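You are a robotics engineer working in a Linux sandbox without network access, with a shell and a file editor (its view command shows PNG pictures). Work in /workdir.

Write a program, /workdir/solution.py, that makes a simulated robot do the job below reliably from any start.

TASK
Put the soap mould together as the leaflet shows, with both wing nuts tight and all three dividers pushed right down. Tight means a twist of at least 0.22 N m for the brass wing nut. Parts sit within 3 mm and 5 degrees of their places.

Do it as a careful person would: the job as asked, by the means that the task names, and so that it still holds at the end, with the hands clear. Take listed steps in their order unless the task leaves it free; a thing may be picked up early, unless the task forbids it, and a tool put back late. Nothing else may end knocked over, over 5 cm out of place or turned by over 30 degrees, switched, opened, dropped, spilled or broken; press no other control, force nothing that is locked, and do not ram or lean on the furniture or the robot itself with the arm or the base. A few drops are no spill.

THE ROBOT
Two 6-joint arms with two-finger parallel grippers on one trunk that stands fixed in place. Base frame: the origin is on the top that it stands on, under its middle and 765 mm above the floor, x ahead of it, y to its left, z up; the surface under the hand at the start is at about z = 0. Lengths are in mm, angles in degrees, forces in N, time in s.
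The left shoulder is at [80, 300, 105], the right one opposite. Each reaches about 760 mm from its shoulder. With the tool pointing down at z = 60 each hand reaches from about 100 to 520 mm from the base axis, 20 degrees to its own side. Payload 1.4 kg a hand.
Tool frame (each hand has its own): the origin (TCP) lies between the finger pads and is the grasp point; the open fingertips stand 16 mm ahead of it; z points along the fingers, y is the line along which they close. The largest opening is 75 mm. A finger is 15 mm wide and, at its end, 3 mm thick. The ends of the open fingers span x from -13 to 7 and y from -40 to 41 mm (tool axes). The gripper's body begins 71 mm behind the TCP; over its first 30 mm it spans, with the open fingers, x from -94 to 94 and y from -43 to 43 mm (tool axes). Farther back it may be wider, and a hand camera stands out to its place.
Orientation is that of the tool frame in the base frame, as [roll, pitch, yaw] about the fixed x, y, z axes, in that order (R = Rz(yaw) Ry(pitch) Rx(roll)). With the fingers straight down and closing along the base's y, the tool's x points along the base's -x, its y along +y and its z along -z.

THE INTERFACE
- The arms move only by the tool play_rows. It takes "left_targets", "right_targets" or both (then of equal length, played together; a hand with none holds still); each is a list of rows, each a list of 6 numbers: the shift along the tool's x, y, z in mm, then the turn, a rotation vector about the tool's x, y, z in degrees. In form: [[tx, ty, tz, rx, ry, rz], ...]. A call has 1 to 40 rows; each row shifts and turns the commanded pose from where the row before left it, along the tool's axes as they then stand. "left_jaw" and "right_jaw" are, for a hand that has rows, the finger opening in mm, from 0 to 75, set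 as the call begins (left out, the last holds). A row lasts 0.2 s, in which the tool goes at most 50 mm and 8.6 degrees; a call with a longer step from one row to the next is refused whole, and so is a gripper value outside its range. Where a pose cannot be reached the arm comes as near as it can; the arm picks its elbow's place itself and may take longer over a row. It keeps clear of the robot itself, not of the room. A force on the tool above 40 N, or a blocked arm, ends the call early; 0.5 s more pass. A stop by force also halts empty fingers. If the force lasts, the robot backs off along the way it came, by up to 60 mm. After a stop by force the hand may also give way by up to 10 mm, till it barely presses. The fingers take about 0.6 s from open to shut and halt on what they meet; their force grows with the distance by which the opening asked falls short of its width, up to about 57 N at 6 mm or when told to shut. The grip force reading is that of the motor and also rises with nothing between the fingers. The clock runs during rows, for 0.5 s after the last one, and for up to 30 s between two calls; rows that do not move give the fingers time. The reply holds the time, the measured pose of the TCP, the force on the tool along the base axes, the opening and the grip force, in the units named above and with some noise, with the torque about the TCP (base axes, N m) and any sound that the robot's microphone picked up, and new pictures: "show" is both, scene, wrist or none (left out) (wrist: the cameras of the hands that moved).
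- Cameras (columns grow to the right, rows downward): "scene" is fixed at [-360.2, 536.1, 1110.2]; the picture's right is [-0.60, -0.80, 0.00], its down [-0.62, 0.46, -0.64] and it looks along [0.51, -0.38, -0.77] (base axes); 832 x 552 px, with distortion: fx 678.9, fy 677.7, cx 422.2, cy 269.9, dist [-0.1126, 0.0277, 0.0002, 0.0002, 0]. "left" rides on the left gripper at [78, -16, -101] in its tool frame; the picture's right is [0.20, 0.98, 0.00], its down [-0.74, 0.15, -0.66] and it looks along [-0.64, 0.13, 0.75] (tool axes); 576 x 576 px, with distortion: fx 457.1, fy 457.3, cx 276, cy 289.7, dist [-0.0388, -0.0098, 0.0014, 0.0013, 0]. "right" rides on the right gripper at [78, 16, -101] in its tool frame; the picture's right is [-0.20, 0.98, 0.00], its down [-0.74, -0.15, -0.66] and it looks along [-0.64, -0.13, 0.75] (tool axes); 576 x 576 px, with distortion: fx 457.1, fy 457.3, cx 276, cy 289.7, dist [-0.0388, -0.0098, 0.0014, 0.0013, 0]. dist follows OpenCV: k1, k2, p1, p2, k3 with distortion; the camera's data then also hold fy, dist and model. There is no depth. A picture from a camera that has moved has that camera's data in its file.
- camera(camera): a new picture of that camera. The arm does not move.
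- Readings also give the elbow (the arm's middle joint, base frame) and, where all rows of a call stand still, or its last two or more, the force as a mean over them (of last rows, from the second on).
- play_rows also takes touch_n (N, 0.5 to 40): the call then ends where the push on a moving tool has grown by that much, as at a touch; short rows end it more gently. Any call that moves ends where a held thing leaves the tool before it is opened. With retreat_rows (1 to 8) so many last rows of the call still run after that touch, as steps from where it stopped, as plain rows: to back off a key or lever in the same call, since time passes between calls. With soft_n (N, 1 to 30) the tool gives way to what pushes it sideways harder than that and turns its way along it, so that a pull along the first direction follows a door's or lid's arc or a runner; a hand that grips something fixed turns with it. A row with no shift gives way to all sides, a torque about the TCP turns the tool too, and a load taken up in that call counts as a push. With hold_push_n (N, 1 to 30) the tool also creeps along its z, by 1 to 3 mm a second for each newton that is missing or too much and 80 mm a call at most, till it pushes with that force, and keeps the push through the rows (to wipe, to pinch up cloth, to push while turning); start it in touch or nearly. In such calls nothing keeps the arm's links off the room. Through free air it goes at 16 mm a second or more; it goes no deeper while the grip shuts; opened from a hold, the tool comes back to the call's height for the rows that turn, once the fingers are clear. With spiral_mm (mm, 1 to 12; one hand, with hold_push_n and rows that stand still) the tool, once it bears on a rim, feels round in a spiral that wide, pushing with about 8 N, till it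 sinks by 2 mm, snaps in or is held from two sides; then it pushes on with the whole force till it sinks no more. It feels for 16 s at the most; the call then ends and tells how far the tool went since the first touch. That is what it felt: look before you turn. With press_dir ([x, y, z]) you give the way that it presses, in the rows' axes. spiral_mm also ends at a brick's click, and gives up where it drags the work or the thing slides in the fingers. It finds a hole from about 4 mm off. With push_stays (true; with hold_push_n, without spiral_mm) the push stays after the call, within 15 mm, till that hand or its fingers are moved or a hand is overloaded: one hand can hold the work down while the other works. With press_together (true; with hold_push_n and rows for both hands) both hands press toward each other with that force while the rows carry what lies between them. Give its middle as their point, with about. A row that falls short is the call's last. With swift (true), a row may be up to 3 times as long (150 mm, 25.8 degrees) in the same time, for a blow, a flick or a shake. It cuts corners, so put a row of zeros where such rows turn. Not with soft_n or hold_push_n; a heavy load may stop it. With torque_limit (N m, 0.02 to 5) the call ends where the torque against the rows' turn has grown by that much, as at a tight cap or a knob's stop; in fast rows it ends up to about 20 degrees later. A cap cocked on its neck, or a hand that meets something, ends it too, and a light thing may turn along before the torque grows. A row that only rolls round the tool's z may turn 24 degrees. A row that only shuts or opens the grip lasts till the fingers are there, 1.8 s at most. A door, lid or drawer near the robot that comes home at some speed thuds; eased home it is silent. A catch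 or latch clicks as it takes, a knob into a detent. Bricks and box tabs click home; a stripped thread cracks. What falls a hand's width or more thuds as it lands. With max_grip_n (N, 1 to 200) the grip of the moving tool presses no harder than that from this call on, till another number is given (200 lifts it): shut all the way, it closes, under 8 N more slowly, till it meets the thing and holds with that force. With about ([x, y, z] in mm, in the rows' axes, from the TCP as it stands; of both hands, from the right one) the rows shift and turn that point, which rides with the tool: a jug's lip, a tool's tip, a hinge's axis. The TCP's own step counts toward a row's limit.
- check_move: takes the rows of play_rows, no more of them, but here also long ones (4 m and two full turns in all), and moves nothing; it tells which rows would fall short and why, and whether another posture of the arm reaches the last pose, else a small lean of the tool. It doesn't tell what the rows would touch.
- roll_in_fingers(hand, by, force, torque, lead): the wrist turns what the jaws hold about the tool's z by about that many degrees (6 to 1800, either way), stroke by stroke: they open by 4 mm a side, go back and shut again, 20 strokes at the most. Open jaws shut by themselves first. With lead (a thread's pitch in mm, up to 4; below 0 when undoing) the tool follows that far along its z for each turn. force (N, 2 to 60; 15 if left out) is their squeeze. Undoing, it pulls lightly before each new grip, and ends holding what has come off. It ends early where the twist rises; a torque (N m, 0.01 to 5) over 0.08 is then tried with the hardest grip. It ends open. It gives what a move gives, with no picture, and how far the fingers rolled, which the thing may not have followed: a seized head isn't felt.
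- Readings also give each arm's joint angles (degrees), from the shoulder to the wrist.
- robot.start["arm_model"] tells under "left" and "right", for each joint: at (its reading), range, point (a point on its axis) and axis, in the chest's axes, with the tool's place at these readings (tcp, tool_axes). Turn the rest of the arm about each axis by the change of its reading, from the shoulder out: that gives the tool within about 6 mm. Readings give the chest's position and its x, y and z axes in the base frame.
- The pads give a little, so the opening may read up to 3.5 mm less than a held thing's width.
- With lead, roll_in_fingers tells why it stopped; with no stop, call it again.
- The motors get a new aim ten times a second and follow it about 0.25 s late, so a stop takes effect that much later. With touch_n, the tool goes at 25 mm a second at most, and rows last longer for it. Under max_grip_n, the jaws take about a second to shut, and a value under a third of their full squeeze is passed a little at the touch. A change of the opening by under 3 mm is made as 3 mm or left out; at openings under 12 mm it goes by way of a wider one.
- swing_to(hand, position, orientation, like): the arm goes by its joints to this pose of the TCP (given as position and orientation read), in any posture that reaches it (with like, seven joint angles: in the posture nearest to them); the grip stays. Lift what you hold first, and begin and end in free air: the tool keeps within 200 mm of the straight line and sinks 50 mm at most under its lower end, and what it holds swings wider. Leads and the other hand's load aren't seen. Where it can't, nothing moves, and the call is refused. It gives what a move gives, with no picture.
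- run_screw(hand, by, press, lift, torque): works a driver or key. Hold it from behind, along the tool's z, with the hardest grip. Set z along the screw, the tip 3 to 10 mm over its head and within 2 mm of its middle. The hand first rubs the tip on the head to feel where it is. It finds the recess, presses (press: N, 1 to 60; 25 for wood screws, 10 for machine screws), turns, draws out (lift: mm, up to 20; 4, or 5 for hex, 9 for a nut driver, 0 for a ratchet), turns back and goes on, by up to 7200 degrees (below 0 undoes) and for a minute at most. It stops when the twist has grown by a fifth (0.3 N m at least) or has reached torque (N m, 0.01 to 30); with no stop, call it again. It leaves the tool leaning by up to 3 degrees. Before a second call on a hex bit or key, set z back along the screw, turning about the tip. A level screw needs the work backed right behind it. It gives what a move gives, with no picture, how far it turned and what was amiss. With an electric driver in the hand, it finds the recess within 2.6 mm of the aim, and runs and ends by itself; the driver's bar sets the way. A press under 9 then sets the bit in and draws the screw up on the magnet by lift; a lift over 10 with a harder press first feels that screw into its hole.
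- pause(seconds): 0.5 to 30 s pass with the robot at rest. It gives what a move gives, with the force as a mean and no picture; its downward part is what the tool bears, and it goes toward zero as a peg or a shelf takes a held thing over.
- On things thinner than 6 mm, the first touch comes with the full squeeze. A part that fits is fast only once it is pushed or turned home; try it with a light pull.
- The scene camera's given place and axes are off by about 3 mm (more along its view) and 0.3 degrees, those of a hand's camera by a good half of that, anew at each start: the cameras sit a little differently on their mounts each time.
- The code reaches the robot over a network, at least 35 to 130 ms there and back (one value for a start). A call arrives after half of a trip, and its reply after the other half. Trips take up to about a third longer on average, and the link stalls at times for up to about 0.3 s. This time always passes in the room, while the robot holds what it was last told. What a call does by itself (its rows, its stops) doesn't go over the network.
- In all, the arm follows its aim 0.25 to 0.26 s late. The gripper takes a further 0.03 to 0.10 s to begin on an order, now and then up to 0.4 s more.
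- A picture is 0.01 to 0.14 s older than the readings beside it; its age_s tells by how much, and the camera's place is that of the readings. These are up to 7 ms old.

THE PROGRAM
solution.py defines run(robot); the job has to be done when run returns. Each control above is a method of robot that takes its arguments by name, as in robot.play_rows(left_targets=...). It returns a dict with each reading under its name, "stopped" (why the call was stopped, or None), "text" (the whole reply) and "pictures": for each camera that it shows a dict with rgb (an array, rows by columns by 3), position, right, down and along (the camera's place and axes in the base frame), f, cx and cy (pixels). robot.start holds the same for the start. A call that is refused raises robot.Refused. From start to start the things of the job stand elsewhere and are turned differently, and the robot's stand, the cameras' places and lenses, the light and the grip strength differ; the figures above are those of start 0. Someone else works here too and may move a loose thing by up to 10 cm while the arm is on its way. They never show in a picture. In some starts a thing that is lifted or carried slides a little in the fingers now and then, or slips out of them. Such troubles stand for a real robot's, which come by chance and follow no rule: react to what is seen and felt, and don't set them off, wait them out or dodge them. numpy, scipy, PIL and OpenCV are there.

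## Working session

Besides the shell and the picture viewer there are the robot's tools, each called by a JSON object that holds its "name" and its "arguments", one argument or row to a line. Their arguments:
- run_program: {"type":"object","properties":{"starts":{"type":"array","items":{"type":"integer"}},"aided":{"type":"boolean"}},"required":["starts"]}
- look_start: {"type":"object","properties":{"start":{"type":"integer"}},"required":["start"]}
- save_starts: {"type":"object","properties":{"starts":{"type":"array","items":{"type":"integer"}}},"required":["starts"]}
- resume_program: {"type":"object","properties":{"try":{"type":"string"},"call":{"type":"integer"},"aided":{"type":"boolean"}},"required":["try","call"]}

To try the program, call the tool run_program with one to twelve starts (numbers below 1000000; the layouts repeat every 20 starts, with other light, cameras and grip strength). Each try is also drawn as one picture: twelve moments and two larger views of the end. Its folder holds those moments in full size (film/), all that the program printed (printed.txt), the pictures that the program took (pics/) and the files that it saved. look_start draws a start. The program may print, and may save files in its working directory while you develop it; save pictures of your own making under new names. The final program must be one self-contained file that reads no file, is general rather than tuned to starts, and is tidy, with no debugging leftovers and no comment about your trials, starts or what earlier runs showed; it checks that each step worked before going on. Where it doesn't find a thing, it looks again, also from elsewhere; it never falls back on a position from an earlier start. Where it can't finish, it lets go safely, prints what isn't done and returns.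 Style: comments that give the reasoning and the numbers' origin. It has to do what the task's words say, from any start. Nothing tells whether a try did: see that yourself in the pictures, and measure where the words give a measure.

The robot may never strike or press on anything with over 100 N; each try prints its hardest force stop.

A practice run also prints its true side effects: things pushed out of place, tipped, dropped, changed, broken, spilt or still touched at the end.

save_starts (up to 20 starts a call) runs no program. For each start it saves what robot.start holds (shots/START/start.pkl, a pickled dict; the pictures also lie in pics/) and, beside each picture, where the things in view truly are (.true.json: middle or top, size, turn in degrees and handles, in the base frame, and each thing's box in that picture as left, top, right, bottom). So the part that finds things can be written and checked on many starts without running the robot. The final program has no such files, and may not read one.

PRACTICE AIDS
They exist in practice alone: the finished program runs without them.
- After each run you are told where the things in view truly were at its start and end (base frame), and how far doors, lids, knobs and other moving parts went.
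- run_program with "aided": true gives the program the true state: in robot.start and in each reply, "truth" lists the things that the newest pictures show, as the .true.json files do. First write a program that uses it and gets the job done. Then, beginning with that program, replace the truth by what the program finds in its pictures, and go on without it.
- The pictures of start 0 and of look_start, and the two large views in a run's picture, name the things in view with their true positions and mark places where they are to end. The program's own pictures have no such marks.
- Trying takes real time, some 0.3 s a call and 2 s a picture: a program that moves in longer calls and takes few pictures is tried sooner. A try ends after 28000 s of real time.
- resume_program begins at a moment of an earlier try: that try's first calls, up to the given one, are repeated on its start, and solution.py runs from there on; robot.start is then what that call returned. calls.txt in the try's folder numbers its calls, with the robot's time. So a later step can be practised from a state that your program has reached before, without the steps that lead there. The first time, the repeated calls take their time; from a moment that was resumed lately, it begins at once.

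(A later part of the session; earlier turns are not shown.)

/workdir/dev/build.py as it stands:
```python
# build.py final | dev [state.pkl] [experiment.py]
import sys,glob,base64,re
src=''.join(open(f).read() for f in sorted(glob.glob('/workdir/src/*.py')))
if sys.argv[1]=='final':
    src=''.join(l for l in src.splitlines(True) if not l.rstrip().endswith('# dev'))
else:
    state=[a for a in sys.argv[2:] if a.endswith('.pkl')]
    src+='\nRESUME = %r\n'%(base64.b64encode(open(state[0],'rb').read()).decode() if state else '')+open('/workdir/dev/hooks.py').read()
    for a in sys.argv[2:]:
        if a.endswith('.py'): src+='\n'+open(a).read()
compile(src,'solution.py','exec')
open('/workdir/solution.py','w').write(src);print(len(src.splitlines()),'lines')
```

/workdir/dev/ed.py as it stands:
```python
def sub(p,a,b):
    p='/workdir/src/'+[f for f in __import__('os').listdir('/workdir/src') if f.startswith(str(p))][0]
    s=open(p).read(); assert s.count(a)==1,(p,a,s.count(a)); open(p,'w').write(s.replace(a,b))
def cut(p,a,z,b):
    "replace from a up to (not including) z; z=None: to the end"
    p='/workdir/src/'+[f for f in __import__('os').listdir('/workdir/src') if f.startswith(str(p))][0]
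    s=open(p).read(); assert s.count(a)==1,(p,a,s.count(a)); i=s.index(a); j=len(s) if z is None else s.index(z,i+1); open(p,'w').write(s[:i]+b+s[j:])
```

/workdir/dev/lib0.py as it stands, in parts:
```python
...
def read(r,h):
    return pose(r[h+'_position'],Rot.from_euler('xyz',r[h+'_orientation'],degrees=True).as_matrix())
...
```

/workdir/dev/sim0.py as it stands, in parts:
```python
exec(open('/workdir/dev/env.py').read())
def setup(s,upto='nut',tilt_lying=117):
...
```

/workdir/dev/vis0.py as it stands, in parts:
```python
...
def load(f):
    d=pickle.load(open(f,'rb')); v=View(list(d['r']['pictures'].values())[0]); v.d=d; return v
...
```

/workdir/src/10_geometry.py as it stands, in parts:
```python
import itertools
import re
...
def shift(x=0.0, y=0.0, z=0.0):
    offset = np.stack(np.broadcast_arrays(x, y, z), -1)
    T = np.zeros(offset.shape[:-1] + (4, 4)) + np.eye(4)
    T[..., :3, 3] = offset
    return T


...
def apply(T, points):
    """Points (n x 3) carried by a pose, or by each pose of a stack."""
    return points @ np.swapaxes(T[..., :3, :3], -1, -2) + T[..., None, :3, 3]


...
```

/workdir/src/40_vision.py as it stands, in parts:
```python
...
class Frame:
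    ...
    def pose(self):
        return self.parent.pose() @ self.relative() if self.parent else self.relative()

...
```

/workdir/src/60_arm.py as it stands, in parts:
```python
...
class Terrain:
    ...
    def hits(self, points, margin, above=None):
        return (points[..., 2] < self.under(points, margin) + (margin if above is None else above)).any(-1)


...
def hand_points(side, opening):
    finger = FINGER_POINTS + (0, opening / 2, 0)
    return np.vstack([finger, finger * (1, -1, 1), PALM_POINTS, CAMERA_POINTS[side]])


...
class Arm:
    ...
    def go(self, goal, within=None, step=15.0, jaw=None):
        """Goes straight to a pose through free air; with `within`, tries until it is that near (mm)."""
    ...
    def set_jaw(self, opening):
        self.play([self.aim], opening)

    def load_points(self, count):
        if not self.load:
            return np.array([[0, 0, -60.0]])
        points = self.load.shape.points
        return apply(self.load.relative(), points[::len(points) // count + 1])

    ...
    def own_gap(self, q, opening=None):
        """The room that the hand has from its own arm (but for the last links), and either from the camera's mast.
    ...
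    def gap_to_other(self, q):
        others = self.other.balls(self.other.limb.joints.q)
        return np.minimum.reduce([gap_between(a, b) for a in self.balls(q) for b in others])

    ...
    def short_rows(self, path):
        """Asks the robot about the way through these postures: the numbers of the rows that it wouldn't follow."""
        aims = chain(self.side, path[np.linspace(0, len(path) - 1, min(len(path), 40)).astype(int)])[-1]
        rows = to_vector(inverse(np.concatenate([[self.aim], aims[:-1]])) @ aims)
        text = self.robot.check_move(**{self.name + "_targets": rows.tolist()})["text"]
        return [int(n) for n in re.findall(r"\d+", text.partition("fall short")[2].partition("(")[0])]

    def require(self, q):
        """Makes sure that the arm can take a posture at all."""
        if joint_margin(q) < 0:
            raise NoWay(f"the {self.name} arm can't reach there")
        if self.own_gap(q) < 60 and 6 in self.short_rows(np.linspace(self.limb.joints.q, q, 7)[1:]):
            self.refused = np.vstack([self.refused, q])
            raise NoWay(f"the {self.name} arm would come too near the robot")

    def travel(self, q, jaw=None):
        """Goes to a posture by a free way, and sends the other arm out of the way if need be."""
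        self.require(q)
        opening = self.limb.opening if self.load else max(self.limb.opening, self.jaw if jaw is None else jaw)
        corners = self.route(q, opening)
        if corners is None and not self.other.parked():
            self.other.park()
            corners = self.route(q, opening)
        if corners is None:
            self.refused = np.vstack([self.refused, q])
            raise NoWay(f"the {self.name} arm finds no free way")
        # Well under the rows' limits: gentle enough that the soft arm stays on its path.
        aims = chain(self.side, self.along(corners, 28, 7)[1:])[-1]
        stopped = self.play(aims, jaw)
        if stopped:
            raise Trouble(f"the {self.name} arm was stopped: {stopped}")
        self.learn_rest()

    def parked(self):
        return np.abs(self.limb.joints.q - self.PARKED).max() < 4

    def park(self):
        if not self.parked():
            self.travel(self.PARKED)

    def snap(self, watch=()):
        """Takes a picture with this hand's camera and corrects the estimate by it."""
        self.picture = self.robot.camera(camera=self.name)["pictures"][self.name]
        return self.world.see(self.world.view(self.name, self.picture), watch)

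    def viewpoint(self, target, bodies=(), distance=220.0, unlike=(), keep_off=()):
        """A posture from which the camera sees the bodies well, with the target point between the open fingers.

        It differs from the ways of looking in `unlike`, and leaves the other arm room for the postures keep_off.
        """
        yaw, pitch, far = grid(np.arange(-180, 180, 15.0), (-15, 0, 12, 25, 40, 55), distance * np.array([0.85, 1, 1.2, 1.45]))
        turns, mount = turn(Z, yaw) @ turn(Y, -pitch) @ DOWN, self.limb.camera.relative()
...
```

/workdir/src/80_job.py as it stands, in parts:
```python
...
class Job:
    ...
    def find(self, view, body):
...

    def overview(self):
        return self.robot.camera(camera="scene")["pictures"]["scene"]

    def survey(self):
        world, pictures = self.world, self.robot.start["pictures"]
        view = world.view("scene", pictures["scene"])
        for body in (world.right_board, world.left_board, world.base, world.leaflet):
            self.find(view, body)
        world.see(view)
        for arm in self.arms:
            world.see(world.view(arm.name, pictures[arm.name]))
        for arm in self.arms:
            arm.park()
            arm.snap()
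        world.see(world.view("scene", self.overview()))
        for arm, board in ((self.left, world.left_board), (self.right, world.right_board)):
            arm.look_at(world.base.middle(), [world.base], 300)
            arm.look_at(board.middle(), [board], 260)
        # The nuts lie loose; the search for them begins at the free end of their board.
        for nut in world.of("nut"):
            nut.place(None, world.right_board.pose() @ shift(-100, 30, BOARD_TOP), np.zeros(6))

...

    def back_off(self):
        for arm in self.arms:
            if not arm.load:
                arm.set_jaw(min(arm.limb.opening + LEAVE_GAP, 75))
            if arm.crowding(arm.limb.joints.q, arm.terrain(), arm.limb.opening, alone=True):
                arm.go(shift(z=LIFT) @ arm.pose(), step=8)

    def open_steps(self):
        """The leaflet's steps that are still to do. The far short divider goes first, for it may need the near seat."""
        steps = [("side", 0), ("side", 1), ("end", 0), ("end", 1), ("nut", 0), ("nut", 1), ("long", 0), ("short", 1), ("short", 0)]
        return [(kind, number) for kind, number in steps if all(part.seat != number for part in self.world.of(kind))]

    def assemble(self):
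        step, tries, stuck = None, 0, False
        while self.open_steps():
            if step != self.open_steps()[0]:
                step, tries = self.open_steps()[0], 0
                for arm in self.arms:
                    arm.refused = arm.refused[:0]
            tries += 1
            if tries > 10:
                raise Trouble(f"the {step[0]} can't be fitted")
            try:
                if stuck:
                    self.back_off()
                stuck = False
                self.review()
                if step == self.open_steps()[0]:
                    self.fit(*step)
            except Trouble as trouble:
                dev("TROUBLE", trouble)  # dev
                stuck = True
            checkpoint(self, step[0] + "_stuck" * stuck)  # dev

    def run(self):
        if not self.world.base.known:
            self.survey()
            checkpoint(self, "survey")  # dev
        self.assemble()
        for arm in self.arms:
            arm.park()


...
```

```bash
cd /workdir; cat > dev/lg.sh <<'E'
# lg.sh run [n]: the main lines of a log
grep -v -E "^\S+ \S+ +(see|move|stroke|lower|CHECKPOINT)|^ |^$|^<run" /workdir/runs/$1/log.txt | cut -c1-190 | awk '{k=$0; sub(/^[^ ]+ [^ ]+ /,"",k); if(!(k in s)){print; s[k]=1}}' | tail -${2:-60}
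E
for s in 1 2 3 4; do echo == $s; bash dev/lg.sh 017_start$s; done
```

```text
== 1
0 0s find right board [361.1 -238.6 -0.0 0.0 -0.0 -0.0] (116.92 0.55 0.16)
0 0s find left board [365.5 321.7 0.0 -0.0 0.0 -1.1] (118.99 0.57 0.11)
0 0s find base [334.6 45.1 0.0 -0.0 0.0 89.8] (34.22 0.58 0.08)
0 0s find leaflet [607.1 34.5 0.0 -0.0 0.0 89.7] (23.67 0.82 0.40)
32 26s   find? nut [236.3 -178.8 15.0] [226.5 -181.2 19.2] 1.08 (4.84 0.72 -0.20)
32 26s   find? nut [252.9 -199.2 20.0] [242.7 -188.5 15.5] 92.37 (8.05 0.44 -0.13)
39 31s   find? nut [232.9 -175.7 15.0] [232.9 -176.6 16.1] 98.29 (32.10 0.76 0.24)
42 34s found nut [232.8 -176.6 16.6] 97.20
46 37s   find? nut [225.0 -268.8 15.0] [216.6 -279.2 16.5] 90.50 (6.71 0.52 -0.34)
46 37s   find? nut [252.9 -199.2 20.0] [243.3 -186.3 19.1] 0.55 (5.81 0.40 -0.27)
53 42s   find? nut [222.5 -268.3 15.0] [222.6 -266.4 17.4] 90.85 (37.01 0.66 0.22)
57 46s   find? nut [223.9 -266.4 15.0] [223.2 -266.5 16.6] 90.62 (34.45 0.67 0.16)
64 52s found nut [223.0 -266.7 17.0] 89.93
64 52s carry side left 0.41 True [-2.8 0.0 54.8 0.0 175.0 0.0] [377.1 50.7 15.6 0.0 0.0 -90.5]
73 59s gripped [0.4 -0.9 0.4 -0.2 0.0 -0.0] 11.50
75 61s held 0.21 True [-3.2 0.0 54.4 -0.3 175.0 0.5] [377.1 50.7 15.6 0.0 0.0 -90.5]
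90 71s hover [1.0 -1.1 16.5 -0.1 -0.3 -0.2] in hand [0.7 -0.3 54.4 0.2 -175.1 -0.7]
95 75s down? [-0.2 0.1 0.1 0.3 -0.1 0.1]
100 79s seated [-0.4 0.1 0.2 0.0 -0.0 0.1] 0
100 79s carry side left 0.00 True [-2.0 0.0 55.0 0.0 180.0 0.0] [274.4 51.9 15.6 -0.0 0.0 -90.7]
110 89s gripped [-0.2 0.5 -0.9 -0.1 0.0 -0.1] 11.50
112 91s held 0.00 True [-1.8 0.1 56.1 -0.2 179.9 -0.4] [274.4 51.9 15.6 -0.0 0.0 -90.7]
113 91s TROUBLE the left arm would come too near the robot
114 92s carry side left 14.57 False [-1.8 0.1 56.1 -0.2 179.9 -0.4] [140.0 130.0 0.0 0.0 0.0 60.0]
129 106s   set down [-1.7 0.4 0.5 0.1 1.0 0.1] 1.03
129 106s carry side right 0.40 True [-3.5 0.0 54.5 0.0 170.0 0.0] [274.6 52.5 15.6 0.0 0.0 89.3]
130 106s TROUBLE the right arm would come too near the robot
132 109s carry side left 0.43 True [3.5 -0.0 54.5 -179.3 0.0 15.7] [274.6 52.5 15.6 0.0 0.0 89.3]
135 111s carry side left 1.69 True [5.0 -0.0 53.8 -177.3 0.0 31.3] [274.6 52.5 15.6 0.0 0.0 89.3]
138 113s carry side right 1.82 True [16.5 0.0 54.5 0.0 170.0 0.0] [274.6 52.5 15.6 0.0 0.0 89.3]
141 115s carry side left 3.77 True [6.2 -0.0 52.8 -173.9 0.0 46.6] [274.6 52.5 15.6 0.0 0.0 89.3]
144 117s carry side left 3.81 True [18.8 0.0 55.1 -0.0 -175.0 -0.0] [274.6 52.5 15.6 -0.0 0.0 -90.7]
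153 123s gripped [1.1 0.5 -0.7 -0.1 0.3 0.1] 11.50
155 125s held 2.01 True [17.6 0.0 55.7 0.1 -174.7 -0.8] [274.6 52.5 15.6 -0.0 0.0 -90.7]
158 128s carry side left 12.59 False [17.6 0.0 55.7 0.1 -174.7 -0.8] [130.0 -140.0 0.0 0.0 0.0 40.0]
159 128s TROUBLE the left arm can't reach there
159 128s Traceback (most recent call last):
159 128s END real 285s
== 2
0 0s find right board [345.4 -217.9 0.0 -0.0 -0.0 3.6] (147.51 0.58 0.21)
0 0s find left board [342.7 336.9 0.0 -0.0 0.0 0.6] (120.51 0.63 0.21)
0 0s find base [317.4 55.3 -0.0 -0.0 -0.0 90.5] (43.11 0.64 0.09)
0 0s find leaflet [586.0 56.1 -0.0 -0.0 0.0 91.3] (31.10 0.79 0.39)
32 28s   find? nut [243.5 -153.9 15.0] [240.9 -156.9 19.4] 179.52 (6.26 0.57 -0.29)
32 28s   find? nut [221.7 -254.9 15.0] [215.8 -253.5 21.4] 64.83 (10.29 0.48 -0.18)
38 32s   find? nut [219.9 -255.6 15.0] [219.0 -255.6 16.4] 92.39 (34.29 0.66 0.14)
45 39s found nut [219.0 -255.9 16.9] 91.86
51 43s   find? nut [243.6 -154.0 15.0] [241.0 -156.9 19.4] 179.56 (6.26 0.62 -0.29)
51 43s   find? nut [241.4 -194.1 20.0] [248.6 -181.7 19.1] 179.42 (5.37 0.30 -0.50)
56 50s   find? nut [244.1 -157.7 15.0] [243.8 -158.1 19.3] 1.39 (33.84 0.71 0.04)
62 56s found nut [244.2 -158.0 19.3] 0.92
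62 56s carry side left 0.01 True [-2.0 0.0 55.0 0.0 180.0 0.0] [364.3 55.8 15.5 -0.0 0.1 -89.1]
71 63s gripped [0.5 -0.1 -0.4 -0.1 -0.2 0.1] 11.60
73 65s held 0.01 True [-2.5 0.0 55.1 -0.1 179.7 0.3] [364.3 55.8 15.5 -0.0 0.1 -89.1]
86 76s hover [1.5 0.5 16.8 0.1 -0.8 -0.3] in hand [-1.7 -0.1 55.2 -0.0 179.9 0.5]
91 80s down? [-3.1 -0.2 1.2 0.4 0.6 0.1]
97 86s down? [-0.1 0.0 -0.4 0.3 -0.1 0.1]
102 90s seated [0.3 -0.2 -0.1 -0.2 -0.0 -0.0] 1
102 90s carry side left 0.00 True [-2.0 0.0 55.0 0.0 180.0 0.0] [261.2 54.8 15.8 -0.1 0.0 -89.1]
113 100s gripped [0.2 -0.5 -0.9 -0.1 0.0 0.0] 11.60
115 102s held 0.00 True [-2.2 0.1 56.0 -0.2 179.8 0.3] [261.2 54.8 15.8 -0.1 0.0 -89.1]
126 111s hover [0.1 0.4 18.8 -0.3 -0.8 0.6] in hand [-1.7 -0.3 55.7 -0.2 179.7 0.5]
132 115s down? [-0.4 0.1 -0.2 0.5 -0.0 0.1]
137 120s seated [-0.4 0.1 -0.2 0.0 -0.1 0.0] 0
137 120s carry end right 2.00 True [-0.0 -31.5 57.5 -122.0 122.0 10.7] [314.2 -43.6 19.8 0.0 0.1 0.8]
138 120s TROUBLE the right arm would come too near the robot
144 126s carry end right 3.15 True [-0.0 -33.0 56.8 -116.4 116.4 20.5] [314.2 -43.6 19.8 0.0 0.1 0.8]
147 128s carry end right 3.16 True [-0.0 -33.0 56.8 -116.4 116.4 20.5] [314.2 -43.6 19.8 0.0 0.1 0.8]
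150 131s carry end left 4.71 True [0.0 -13.8 55.8 110.4 110.4 -29.6] [314.2 -43.6 19.8 0.0 0.1 0.8]
160 140s gripped [0.8 0.1 0.8 0.3 0.1 0.0] 28.90
162 142s held 0.74 True [0.1 -14.1 55.7 110.1 110.6 -30.0] [314.2 -43.6 19.8 0.0 0.1 0.8]
171 149s hover [-2.3 2.2 70.3 -0.2 0.5 0.6] in hand [40.2 0.2 41.1 -110.1 -110.7 29.9]
178 158s down? [0.3 -0.3 0.0 0.3 -0.2 -0.1]
183 163s seated [0.2 -0.2 0.3 -0.2 -0.1 0.1] 0
183 163s carry end right 14.00 False [0.0 -18.0 58.0 127.3 127.3 -0.0] [150.0 70.0 0.0 0.0 0.0 60.0]
197 182s gripped [0.1 -0.5 -1.1 -0.2 0.3 0.1] 26.90
199 184s held 13.00 False [0.0 -19.9 58.6 127.4 126.9 -0.3] [150.0 70.0 0.0 0.0 0.0 60.0]
214 198s   set down [0.4 0.7 1.5 0.4 -0.2 0.0] 0.46
214 198s carry end left 1.01 True [0.0 -18.0 58.0 127.3 127.3 -0.0] [311.0 154.6 19.9 -0.1 0.1 -179.2]
215 198s TROUBLE the left arm would come too near the robot
217 201s carry end left 1.43 True [0.0 -19.6 58.2 -122.0 -122.0 -10.7] [311.0 154.6 19.9 -0.1 0.1 -179.2]
220 203s carry end left 4.31 True [0.0 -24.5 57.5 122.0 122.0 -10.7] [311.0 154.6 19.9 -0.1 0.1 -179.2]
223 206s carry end left 4.99 True [-23.7 -0.0 52.2 -178.5 0.0 23.5] [311.0 154.6 19.9 -0.1 0.1 -179.2]
226 208s carry end left 6.89 True [-0.0 -21.2 58.1 -116.4 -116.4 -20.5] [311.0 154.6 19.9 -0.1 0.1 -179.2]
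229 210s carry end right 14.01 False [0.0 -18.0 58.0 127.3 127.3 -0.0] [150.0 70.0 0.0 0.0 0.0 80.0]
238 217s gripped [0.6 -0.5 -1.1 0.1 0.3 0.1] 28.90
240 218s held 13.01 False [0.0 -17.0 58.2 -127.2 -127.2 -0.3] [150.0 70.0 0.0 0.0 0.0 80.0]
253 229s   set down [0.3 0.6 1.5 0.2 -0.3 -0.1] 0.36
253 229s carry end left 1.01 True [0.0 -18.0 58.0 127.3 127.3 -0.0] [310.7 155.2 19.9 -0.1 0.1 -179.1]
256 232s carry end left 1.92 True [0.0 -27.6 58.2 -122.0 -122.0 -10.7] [310.7 155.2 19.9 -0.1 0.1 -179.1]
259 234s carry end left 3.02 True [-0.0 -28.4 58.2 122.0 -122.0 10.7] [310.7 155.2 19.9 -0.1 0.1 -179.1]
260 234s Traceback (most recent call last):
260 234s END real 487s
== 3
0 0s find right board [274.8 -262.0 -0.0 -0.0 0.0 -0.0] (146.45 0.43 0.16)
0 0s find left board [294.1 297.3 -0.0 -0.0 0.0 1.4] (131.78 0.63 0.20)
0 0s find base [256.7 18.8 0.0 -0.0 -0.0 90.2] (42.83 0.58 0.03)
0 0s find leaflet [539.0 17.6 -0.0 -0.0 -0.0 92.8] (23.43 0.81 0.44)
40 38s   find? end [328.7 -195.9 20.0] [339.0 -172.0 35.7] 1.02 (18.05 0.60 0.10)
44 48s   find? end [339.0 -172.0 35.7] [338.3 -171.4 37.1] 0.73 (24.80 0.70 0.10)
49 60s found end [338.2 -171.3 36.9] 0.11
53 64s   find? nut [181.7 -161.2 15.0] [171.9 -150.7 18.9] 179.42 (8.94 0.55 -0.27)
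53 64s   find? nut [214.9 -290.0 15.0] [211.5 -277.1 16.1] 91.42 (8.05 0.54 -0.22)
53 64s   find? nut [187.7 -228.0 20.0] [175.3 -238.8 19.8] 178.85 (6.71 0.30 -0.50)
57 69s   find? nut [217.4 -277.7 15.0] [213.9 -284.7 16.5] 93.67 (21.43 0.67 0.41)
61 72s   find? nut [214.6 -284.9 15.0] [214.6 -283.8 15.3] 97.52 (30.19 0.73 0.36)
67 79s found nut [214.4 -283.8 16.9] 98.84
71 82s   find? nut [182.1 -160.7 15.0] [174.1 -154.1 17.8] 178.91 (7.60 0.57 -0.28)
71 82s   find? nut [187.7 -228.0 20.0] [175.4 -220.6 19.4] 179.68 (6.26 0.21 -0.50)
77 88s   find? nut [179.4 -154.1 15.0] [181.6 -157.8 16.6] 88.57 (29.66 0.68 0.25)
83 93s   find? nut [182.8 -159.8 15.0] [181.4 -157.9 16.6] 86.30 (32.57 0.72 0.23)
89 98s found nut [181.4 -158.1 17.2] 87.37
89 98s carry side left 0.10 True [-2.8 0.0 54.8 0.0 175.0 0.0] [320.1 24.2 15.8 -0.0 0.0 -89.8]
98 106s gripped [0.0 0.0 -0.1 0.0 0.0 0.2] 11.40
100 107s held 0.02 True [-2.8 0.1 54.7 0.1 174.8 -0.5] [320.1 24.2 15.8 -0.0 0.0 -89.8]
113 119s hover [-0.5 2.3 17.4 0.7 0.1 0.2] in hand [1.0 0.3 54.3 -0.2 -175.4 0.3]
119 124s down? [-0.2 -0.4 -0.1 -0.3 -0.0 0.0]
124 128s seated [-0.4 -0.1 -0.1 -0.1 0.0 0.0] 0
124 128s carry side left 0.00 True [-2.0 0.0 55.0 0.0 180.0 0.0] [217.3 24.5 15.6 -0.0 0.0 -89.8]
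134 139s gripped [0.0 -1.0 0.2 0.0 0.0 0.1] 11.40
136 141s held 0.00 True [-2.0 0.1 55.2 -0.3 180.0 -0.0] [217.3 24.5 15.6 -0.0 0.0 -89.8]
137 141s TROUBLE the left arm would come too near the robot
138 142s carry side left inf True [-2.0 0.1 55.2 -0.3 180.0 -0.0] [217.3 24.6 15.6 0.0 0.0 90.1]
138 142s TROUBLE no way to bring the side to its place
146 152s Traceback (most recent call last):
146 152s END real 314s
== 4
0 0s find right board [310.5 -259.0 0.0 -0.0 0.0 -4.6] (190.99 0.59 0.23)
0 0s find left board [356.1 300.9 -0.0 0.0 0.0 -4.6] (118.90 0.68 0.29)
0 0s find base [304.0 23.9 -0.0 -0.0 -0.0 85.4] (89.72 0.72 0.09)
0 0s find leaflet [573.6 2.2 0.1 -0.0 0.0 86.7] (43.29 0.74 0.39)
32 30s   find? nut [203.9 -152.3 15.0] [202.9 -152.4 16.8] 89.11 (13.03 0.67 0.11)
36 34s   find? nut [202.6 -150.8 15.0] [202.9 -152.2 16.4] 91.14 (30.46 0.78 0.15)
42 39s found nut [202.9 -152.2 17.0] 91.03
46 43s   find? nut [190.9 -293.1 15.0] [190.0 -290.1 20.1] 67.64 (14.00 0.52 0.34)
52 47s   find? nut [189.9 -291.8 15.0] [190.5 -291.5 15.6] 93.99 (30.64 0.64 0.28)
57 52s   no way to a viewpoint left [80.2 41.5 71.0 20.4 92.3 3.3]
57 52s   no way to a viewpoint left [83.5 43.8 66.5 24.8 104.1 17.4]
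57 52s   no way to a viewpoint left [86.2 49.8 55.2 35.8 114.5 32.7]
57 52s found nut [189.7 -291.4 15.9] 93.76
57 52s carry side left 0.00 True [-2.0 0.0 55.0 0.0 180.0 0.0] [349.9 22.5 15.8 0.0 0.0 -94.3]
66 61s gripped [1.0 0.2 -0.5 0.1 0.1 -0.2] 11.50
67 64s STOPPED stopped in row 6 (left hand): the held thing left the tool; the commanded pose is now the measured one
67 64s TROUBLE the side slipped from the fingers
73 68s   find? side [349.2 304.8 20.0] [351.6 303.9 37.2] 1.18 (27.96 0.59 0.10)
77 77s   find? side [351.6 303.9 37.2] [351.2 302.1 37.8] 0.86 (24.88 0.70 0.10)
82 90s found side [350.7 302.7 38.2] 0.04
82 90s carry side left 0.07 True [-2.0 0.0 55.0 0.0 180.0 0.0] [349.4 22.7 15.5 -0.0 -0.0 -94.2]
92 99s gripped [0.5 -1.0 -0.6 0.1 -0.1 0.3] 11.50
94 101s held 0.05 True [-2.5 0.0 55.4 0.1 179.7 0.1] [349.4 22.7 15.5 -0.0 -0.0 -94.2]
102 108s   no way to a viewpoint right [53.3 -12.5 105.9 60.7 93.7 10.6]
105 112s hover [1.5 1.5 16.0 -0.5 -0.9 -0.4] in hand [-1.3 -0.1 55.7 -0.0 180.0 0.3]
110 116s down? [-0.3 0.1 -0.7 0.6 -0.3 0.1]
115 121s seated [-0.3 0.2 0.2 -0.0 0.1 -0.0] 0
115 121s carry side left 0.00 True [-2.0 0.0 55.0 0.0 180.0 0.0] [247.0 30.9 15.7 -0.1 0.0 -94.2]
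126 131s gripped [0.3 0.3 -0.9 -0.4 0.2 -0.2] 11.50
128 133s held 0.00 True [-2.3 0.1 55.8 -0.4 179.8 0.8] [247.0 30.9 15.7 -0.1 0.0 -94.2]
140 144s hover [-0.5 1.2 15.2 -0.3 -0.9 0.3] in hand [-0.4 -0.4 57.3 -0.4 179.7 0.7]
146 148s down? [-0.0 -0.2 -0.6 0.1 0.1 0.2]
151 153s seated [-0.0 -0.1 -0.5 -0.1 0.1 0.1] 0
151 153s carry end right 1.60 True [-0.0 -30.8 57.8 -124.7 124.7 5.4] [291.0 -71.7 19.8 -0.0 0.1 -4.3]
152 153s TROUBLE the right arm would come too near the robot
157 159s TROUBLE the left arm can't reach there
164 166s Traceback (most recent call last):
164 166s END real 341s
```

```bash
cd /workdir && cat > /tmp/a.py <<'E'
exec(open('/workdir/dev/env.py').read())
for s in (1,2,3,4):
    R=pickle.load(open(f'runs/017_start{s}/replies.pkl','rb'))
    last=None
    for n,nm,k,r in R:
        if 'left_position' in r: last=r
        if nm=='check_move' and 'short' in r['text']: print(s,n,list(k)[0],len(list(k.values())[0]),r['text'][:330].replace('\n',' '),'| L',last['left_position'],'R',last['right_position'])
E
python3 /tmp/a.py | cut -c1-480 | head -24
```

```text
1 113 left_targets 6 left hand would fall short: row 6 (row 6: the arm would meet the other arm; short by 27.0 mm and 8.0 degrees; no clear posture reaches the last pose from here; it does with the tool turned by [-10.0, 11.0, 1.0] degrees about the base axes) | L [356.4, 327.9, 99.1] R [246.2, -49.0, 171.8]
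1 130 right_targets 6 right hand would fall short: row 2, 3, 4, 5, 6 (row 2: the arm would meet the other arm; short by 16.0 mm and 2.0 degrees; no clear posture reaches the last pose from here; it does with the tool turned by [10.0, -28.0, -4.0] degrees about the base axes) | L [132.6, 134.3, 98.9] R [246.2, -49.0, 171.8]
1 133 left_targets 6 left hand would fall short: row 5, 6 (row 5: the arm would meet the robot's body; short by 14.0 mm and 24.0 degrees; another posture of the arm reaches the last pose) | L [132.6, 134.2, 99.1] R [246.2, -49.0, 171.8]
1 136 left_targets 6 left hand would fall short: row 5, 6 (row 5: the arm would meet the robot's body; short by 20.0 mm and 33.0 degrees; another posture of the arm reaches the last pose) | L [132.5, 134.7, 100.0] R [246.2, -49.0, 171.8]
1 139 right_targets 6 right hand would fall short: row 2, 3, 4, 5, 6 (row 2: the arm would meet the other arm; short by 18.0 mm and 2.0 degrees; no clear posture reaches the last pose from here; it does with the tool turned by [10.0, -28.0, -4.0] degrees about the base axes) | L [132.7, 134.6, 100.0] R [246.2, -49.0, 171.8]
1 142 left_targets 6 left hand would fall short: row 4, 5, 6 (row 4: the arm would meet the robot's body; short by 4.0 mm and 8.0 degrees; another posture of the arm reaches the last pose) | L [132.7, 134.6, 100.0] R [246.2, -49.0, 171.8]
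1 156 left_targets 6 left hand would fall short: row 4, 5, 6 (row 4: the arm would meet the other arm; short by 18.0 mm and 14.0 degrees; no clear posture reaches the last pose from here; it does with the tool turned by [-30.0, 1.0, 1.0] degrees about the base axes) | L [139.3, 150.4, 93.2] R [246.3, -49.0, 171.8]
1 159 left_targets 6 left hand would fall short: row 3, 4, 5, 6 (row 3: the arm would meet the other arm; short by 40.0 mm and 3.0 degrees; no clear posture reaches the last pose from here) | L [139.6, 150.8, 133.3] R [246.3, -49.0, 171.8]
2 121 right_targets 6 right hand would fall short: row 2, 3, 4 (row 2: the arm would meet the other arm; short by 16.0 mm and 3.0 degrees; another posture of the arm reaches the last pose) | L [256.1, 46.4, 92.7] R [290.0, -133.0, 115.1]
2 122 right_targets 28 right hand would fall short: row 9, 10, 11, 12, 13, 14, 15, 16, 17, 18, 19, 20, 21 (row 9: the arm would meet the other arm; short by 8.0 mm and 1.0 degrees; another posture of the arm reaches the last pose) | L [256.1, 46.4, 92.7] R [290.0, -133.0, 115.1]
2 138 right_targets 6 right hand would fall short: row 2, 3, 4, 5, 6 (row 2: the arm would meet the other arm; short by 8.0 mm and 2.0 degrees; another posture of the arm reaches the last pose) | L [256.3, 46.6, 111.8] R [115.7, -80.1, 116.1]
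2 142 right_targets 6 right hand would fall short: row 3, 4, 5, 6 (row 3: the arm would meet the other arm; short by 46.0 mm and 10.0 degrees; another posture of the arm reaches the last pose) | L [256.8, 46.2, 152.6] R [115.7, -80.1, 116.1]
2 145 right_targets 6 right hand would fall short: row 3, 4, 5, 6 (row 3: the arm would meet the other arm; short by 51.0 mm and 10.0 degrees; another posture of the arm reaches the last pose) | L [256.9, 46.3, 152.4] R [115.7, -80.1, 116.1]
2 148 right_targets 6 right hand would fall short: row 3, 4, 5, 6 (row 3: the arm would meet the other arm; short by 44.0 mm and 10.0 degrees; another posture of the arm reaches the last pose) | L [256.9, 46.3, 152.4] R [115.7, -80.1, 116.1]
2 215 left_targets 6 left hand would fall short: row 4, 5, 6 (row 4: the arm would meet the other arm; short by 40.0 mm and 4.0 degrees; no clear posture reaches the last pose from here; it does with the tool turned by [7.0, -29.0, 1.0] degrees about the base axes) | L [380.9, 326.5, 235.3] R [173.1, 50.2, 95.2]
2 218 left_targets 6 left hand would fall short: row 4, 5, 6 (row 4: the arm would meet the other arm; short by 34.0 mm and 4.0 degrees; no clear posture reaches the last pose from here) | L [380.6, 326.6, 234.3] R [173.1, 50.0, 96.5]
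2 221 left_targets 6 left hand would fall short: row 4, 5, 6 (row 4: the arm would meet the other arm; short by 43.0 mm and 4.0 degrees; no clear posture reaches the last pose from here; it does with the tool turned by [3.0, -14.0, 2.0] degrees about the base axes) | L [380.5, 326.6, 234.3] R [172.6, 49.3, 96.5]
2 224 left_targets 6 left hand would fall short: row 4, 5, 6 (row 4: the arm would meet the other arm; short by 77.0 mm and 21.0 degrees; another posture of the arm reaches the last pose) | L [380.5, 326.5, 234.3] R [172.7, 49.3, 96.5]
2 227 left_targets 6 left hand would fall short: row 4, 5, 6 (row 4: the arm would meet the other arm; short by 30.0 mm and 4.0 degrees; no clear posture reaches the last pose from here) | L [380.5, 326.5, 234.3] R [172.6, 49.4, 96.6]
2 254 left_targets 6 left hand would fall short: row 3, 4, 5, 6 (row 3: the arm would meet the other arm; short by 27.0 mm and 2.0 degrees; no clear posture reaches the last pose from here) | L [380.5, 326.5, 234.3] R [170.6, 58.3, 96.2]
2 257 left_targets 6 left hand would fall short: row 3, 4, 5, 6 (row 3: the arm would meet the other arm; short by 20.0 mm and 2.0 degrees; no clear posture reaches the last pose from here) | L [380.5, 326.5, 234.3] R [170.3, 57.9, 96.4]
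2 260 left_targets 6 left hand would fall short: row 3, 4, 5, 6 (row 3: the arm would meet the other arm; short by 29.0 mm and 14.0 degrees; no clear posture reaches the last pose from here; it does with the tool turned by [14.0, -3.0, 3.0] degrees about the base axes) | L [380.6, 326.5, 234.3] R [170.7, 58.2, 96.5]
3 137 left_targets 6 left hand would fall short: row 6 (row 6: the arm would meet the other arm; short by 28.0 mm and 6.0 degrees; no clear posture reaches the last pose from here; it does with the tool turned by [-11.0, 10.0, 1.0] degrees about the base axes) | L [303.0, 371.4, 99.1] R [230.2, -123.7, 163.5]
4 102 right_targets 6 right hand would fall short: row 3, 4, 5, 6 (row 3: the arm would meet the other arm; short by 3.0 mm and 0.0 degrees; another posture of the arm reaches the last pose) | L [348.3, 2.9, 90.0] R [380.0, -327.1, 235.6]
```

```bash
cd /workdir && cat > /tmp/e.py <<'E'
exec(open('dev/ed.py').read())
sub(60,'''        if self.own_gap(q) < 60 and 6 in self.short_rows(np.linspace(self.limb.joints.q, q, 7)[1:]):
''','''        way = np.linspace(self.limb.joints.q, q, 13)[1:]
        if self.gap_to_other(way).min() < 30 and not self.other.load and not np.array_equal(q, self.PARKED):
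            with contextlib.suppress(NoWay):
                self.other.park()
        if self.own_gap(q) < 60 and len(way) in self.short_rows(way):
''')
sub(60,'''        """Makes sure that the arm can take a posture at all."""''','''        """Makes sure that the arm can take a posture at all, and sends the other arm out of the way."""''')
sub(60,'''        """Goes to a posture by a free way, and sends the other arm out of the way if need be."""''','''        """Goes to a posture by a free way."""''')
sub(60,'''        if corners is None and not self.other.parked():
            self.other.park()
''','''        if corners is None and not (self.other.parked() or self.other.load or np.array_equal(q, self.PARKED)):
            self.other.park()
''')
sub(60,'''        if not self.parked():
            self.travel(self.PARKED)
''','''        if not self.parked():
            self.refused = self.refused[np.abs(self.refused - self.PARKED).max(1) > 7]
            self.travel(self.PARKED)

    def back_off(self):
        """After trouble: lets go of anything but its load, and rises until it is clear of all things."""
        if not self.load:
            self.set_jaw(min(self.limb.opening + 10, 75) if self.jaw < 1 else self.jaw)
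        terrain, points = self.terrain(), np.vstack([hand_points(self.side, self.limb.opening), self.load_points(250)])
        with contextlib.suppress(NoWay):
            for _ in range(5):
                if terrain.hits(apply(self.pose(), points), 10):
                    self.go(shift(z=20) @ self.pose(), step=7)
''')
cut(80,'''    def back_off(self):''','''    def open_steps''','')
sub(80,'''                if stuck:
                    self.back_off()
''','''                for arm in self.arms * stuck:
                    arm.back_off()
''')
sub(80,'''        for arm in self.arms:
            arm.park()
        self.world.find("scene"''','''        self.park()
        self.world.find("scene"''')
sub(80,'''        self.assemble()
        for arm in self.arms:
            arm.park()
''','''        self.assemble()
        self.park()
''')
sub(80,'''    def overview(self):''','''    def park(self):
        """Parks both arms; one that is hemmed in by the other goes second."""
        for arm in self.arms + self.arms[:1]:
            with contextlib.suppress(NoWay):
                arm.park()

    def overview(self):''')
E
python3 /tmp/e.py; head -20 src/10_geometry.py; sed -i 's/^import itertools/import contextlib\nimport itertools/' src/10_geometry.py; python3 dev/build.py dev
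```

```text
import itertools
import re

import cv2
import numpy as np
from scipy.spatial import ConvexHull
from scipy.spatial.transform import Rotation


# ----------------------------------------------------------------------------
# Poses. Lengths are in mm, angles in degrees; a pose is a 4 x 4 matrix, and
# the helpers take stacks of them too.
# ----------------------------------------------------------------------------

X, Y, Z = 0, 1, 2
RAD = np.pi / 180
norm = np.linalg.norm


def shift(x=0.0, y=0.0, z=0.0):
2191 lines
```

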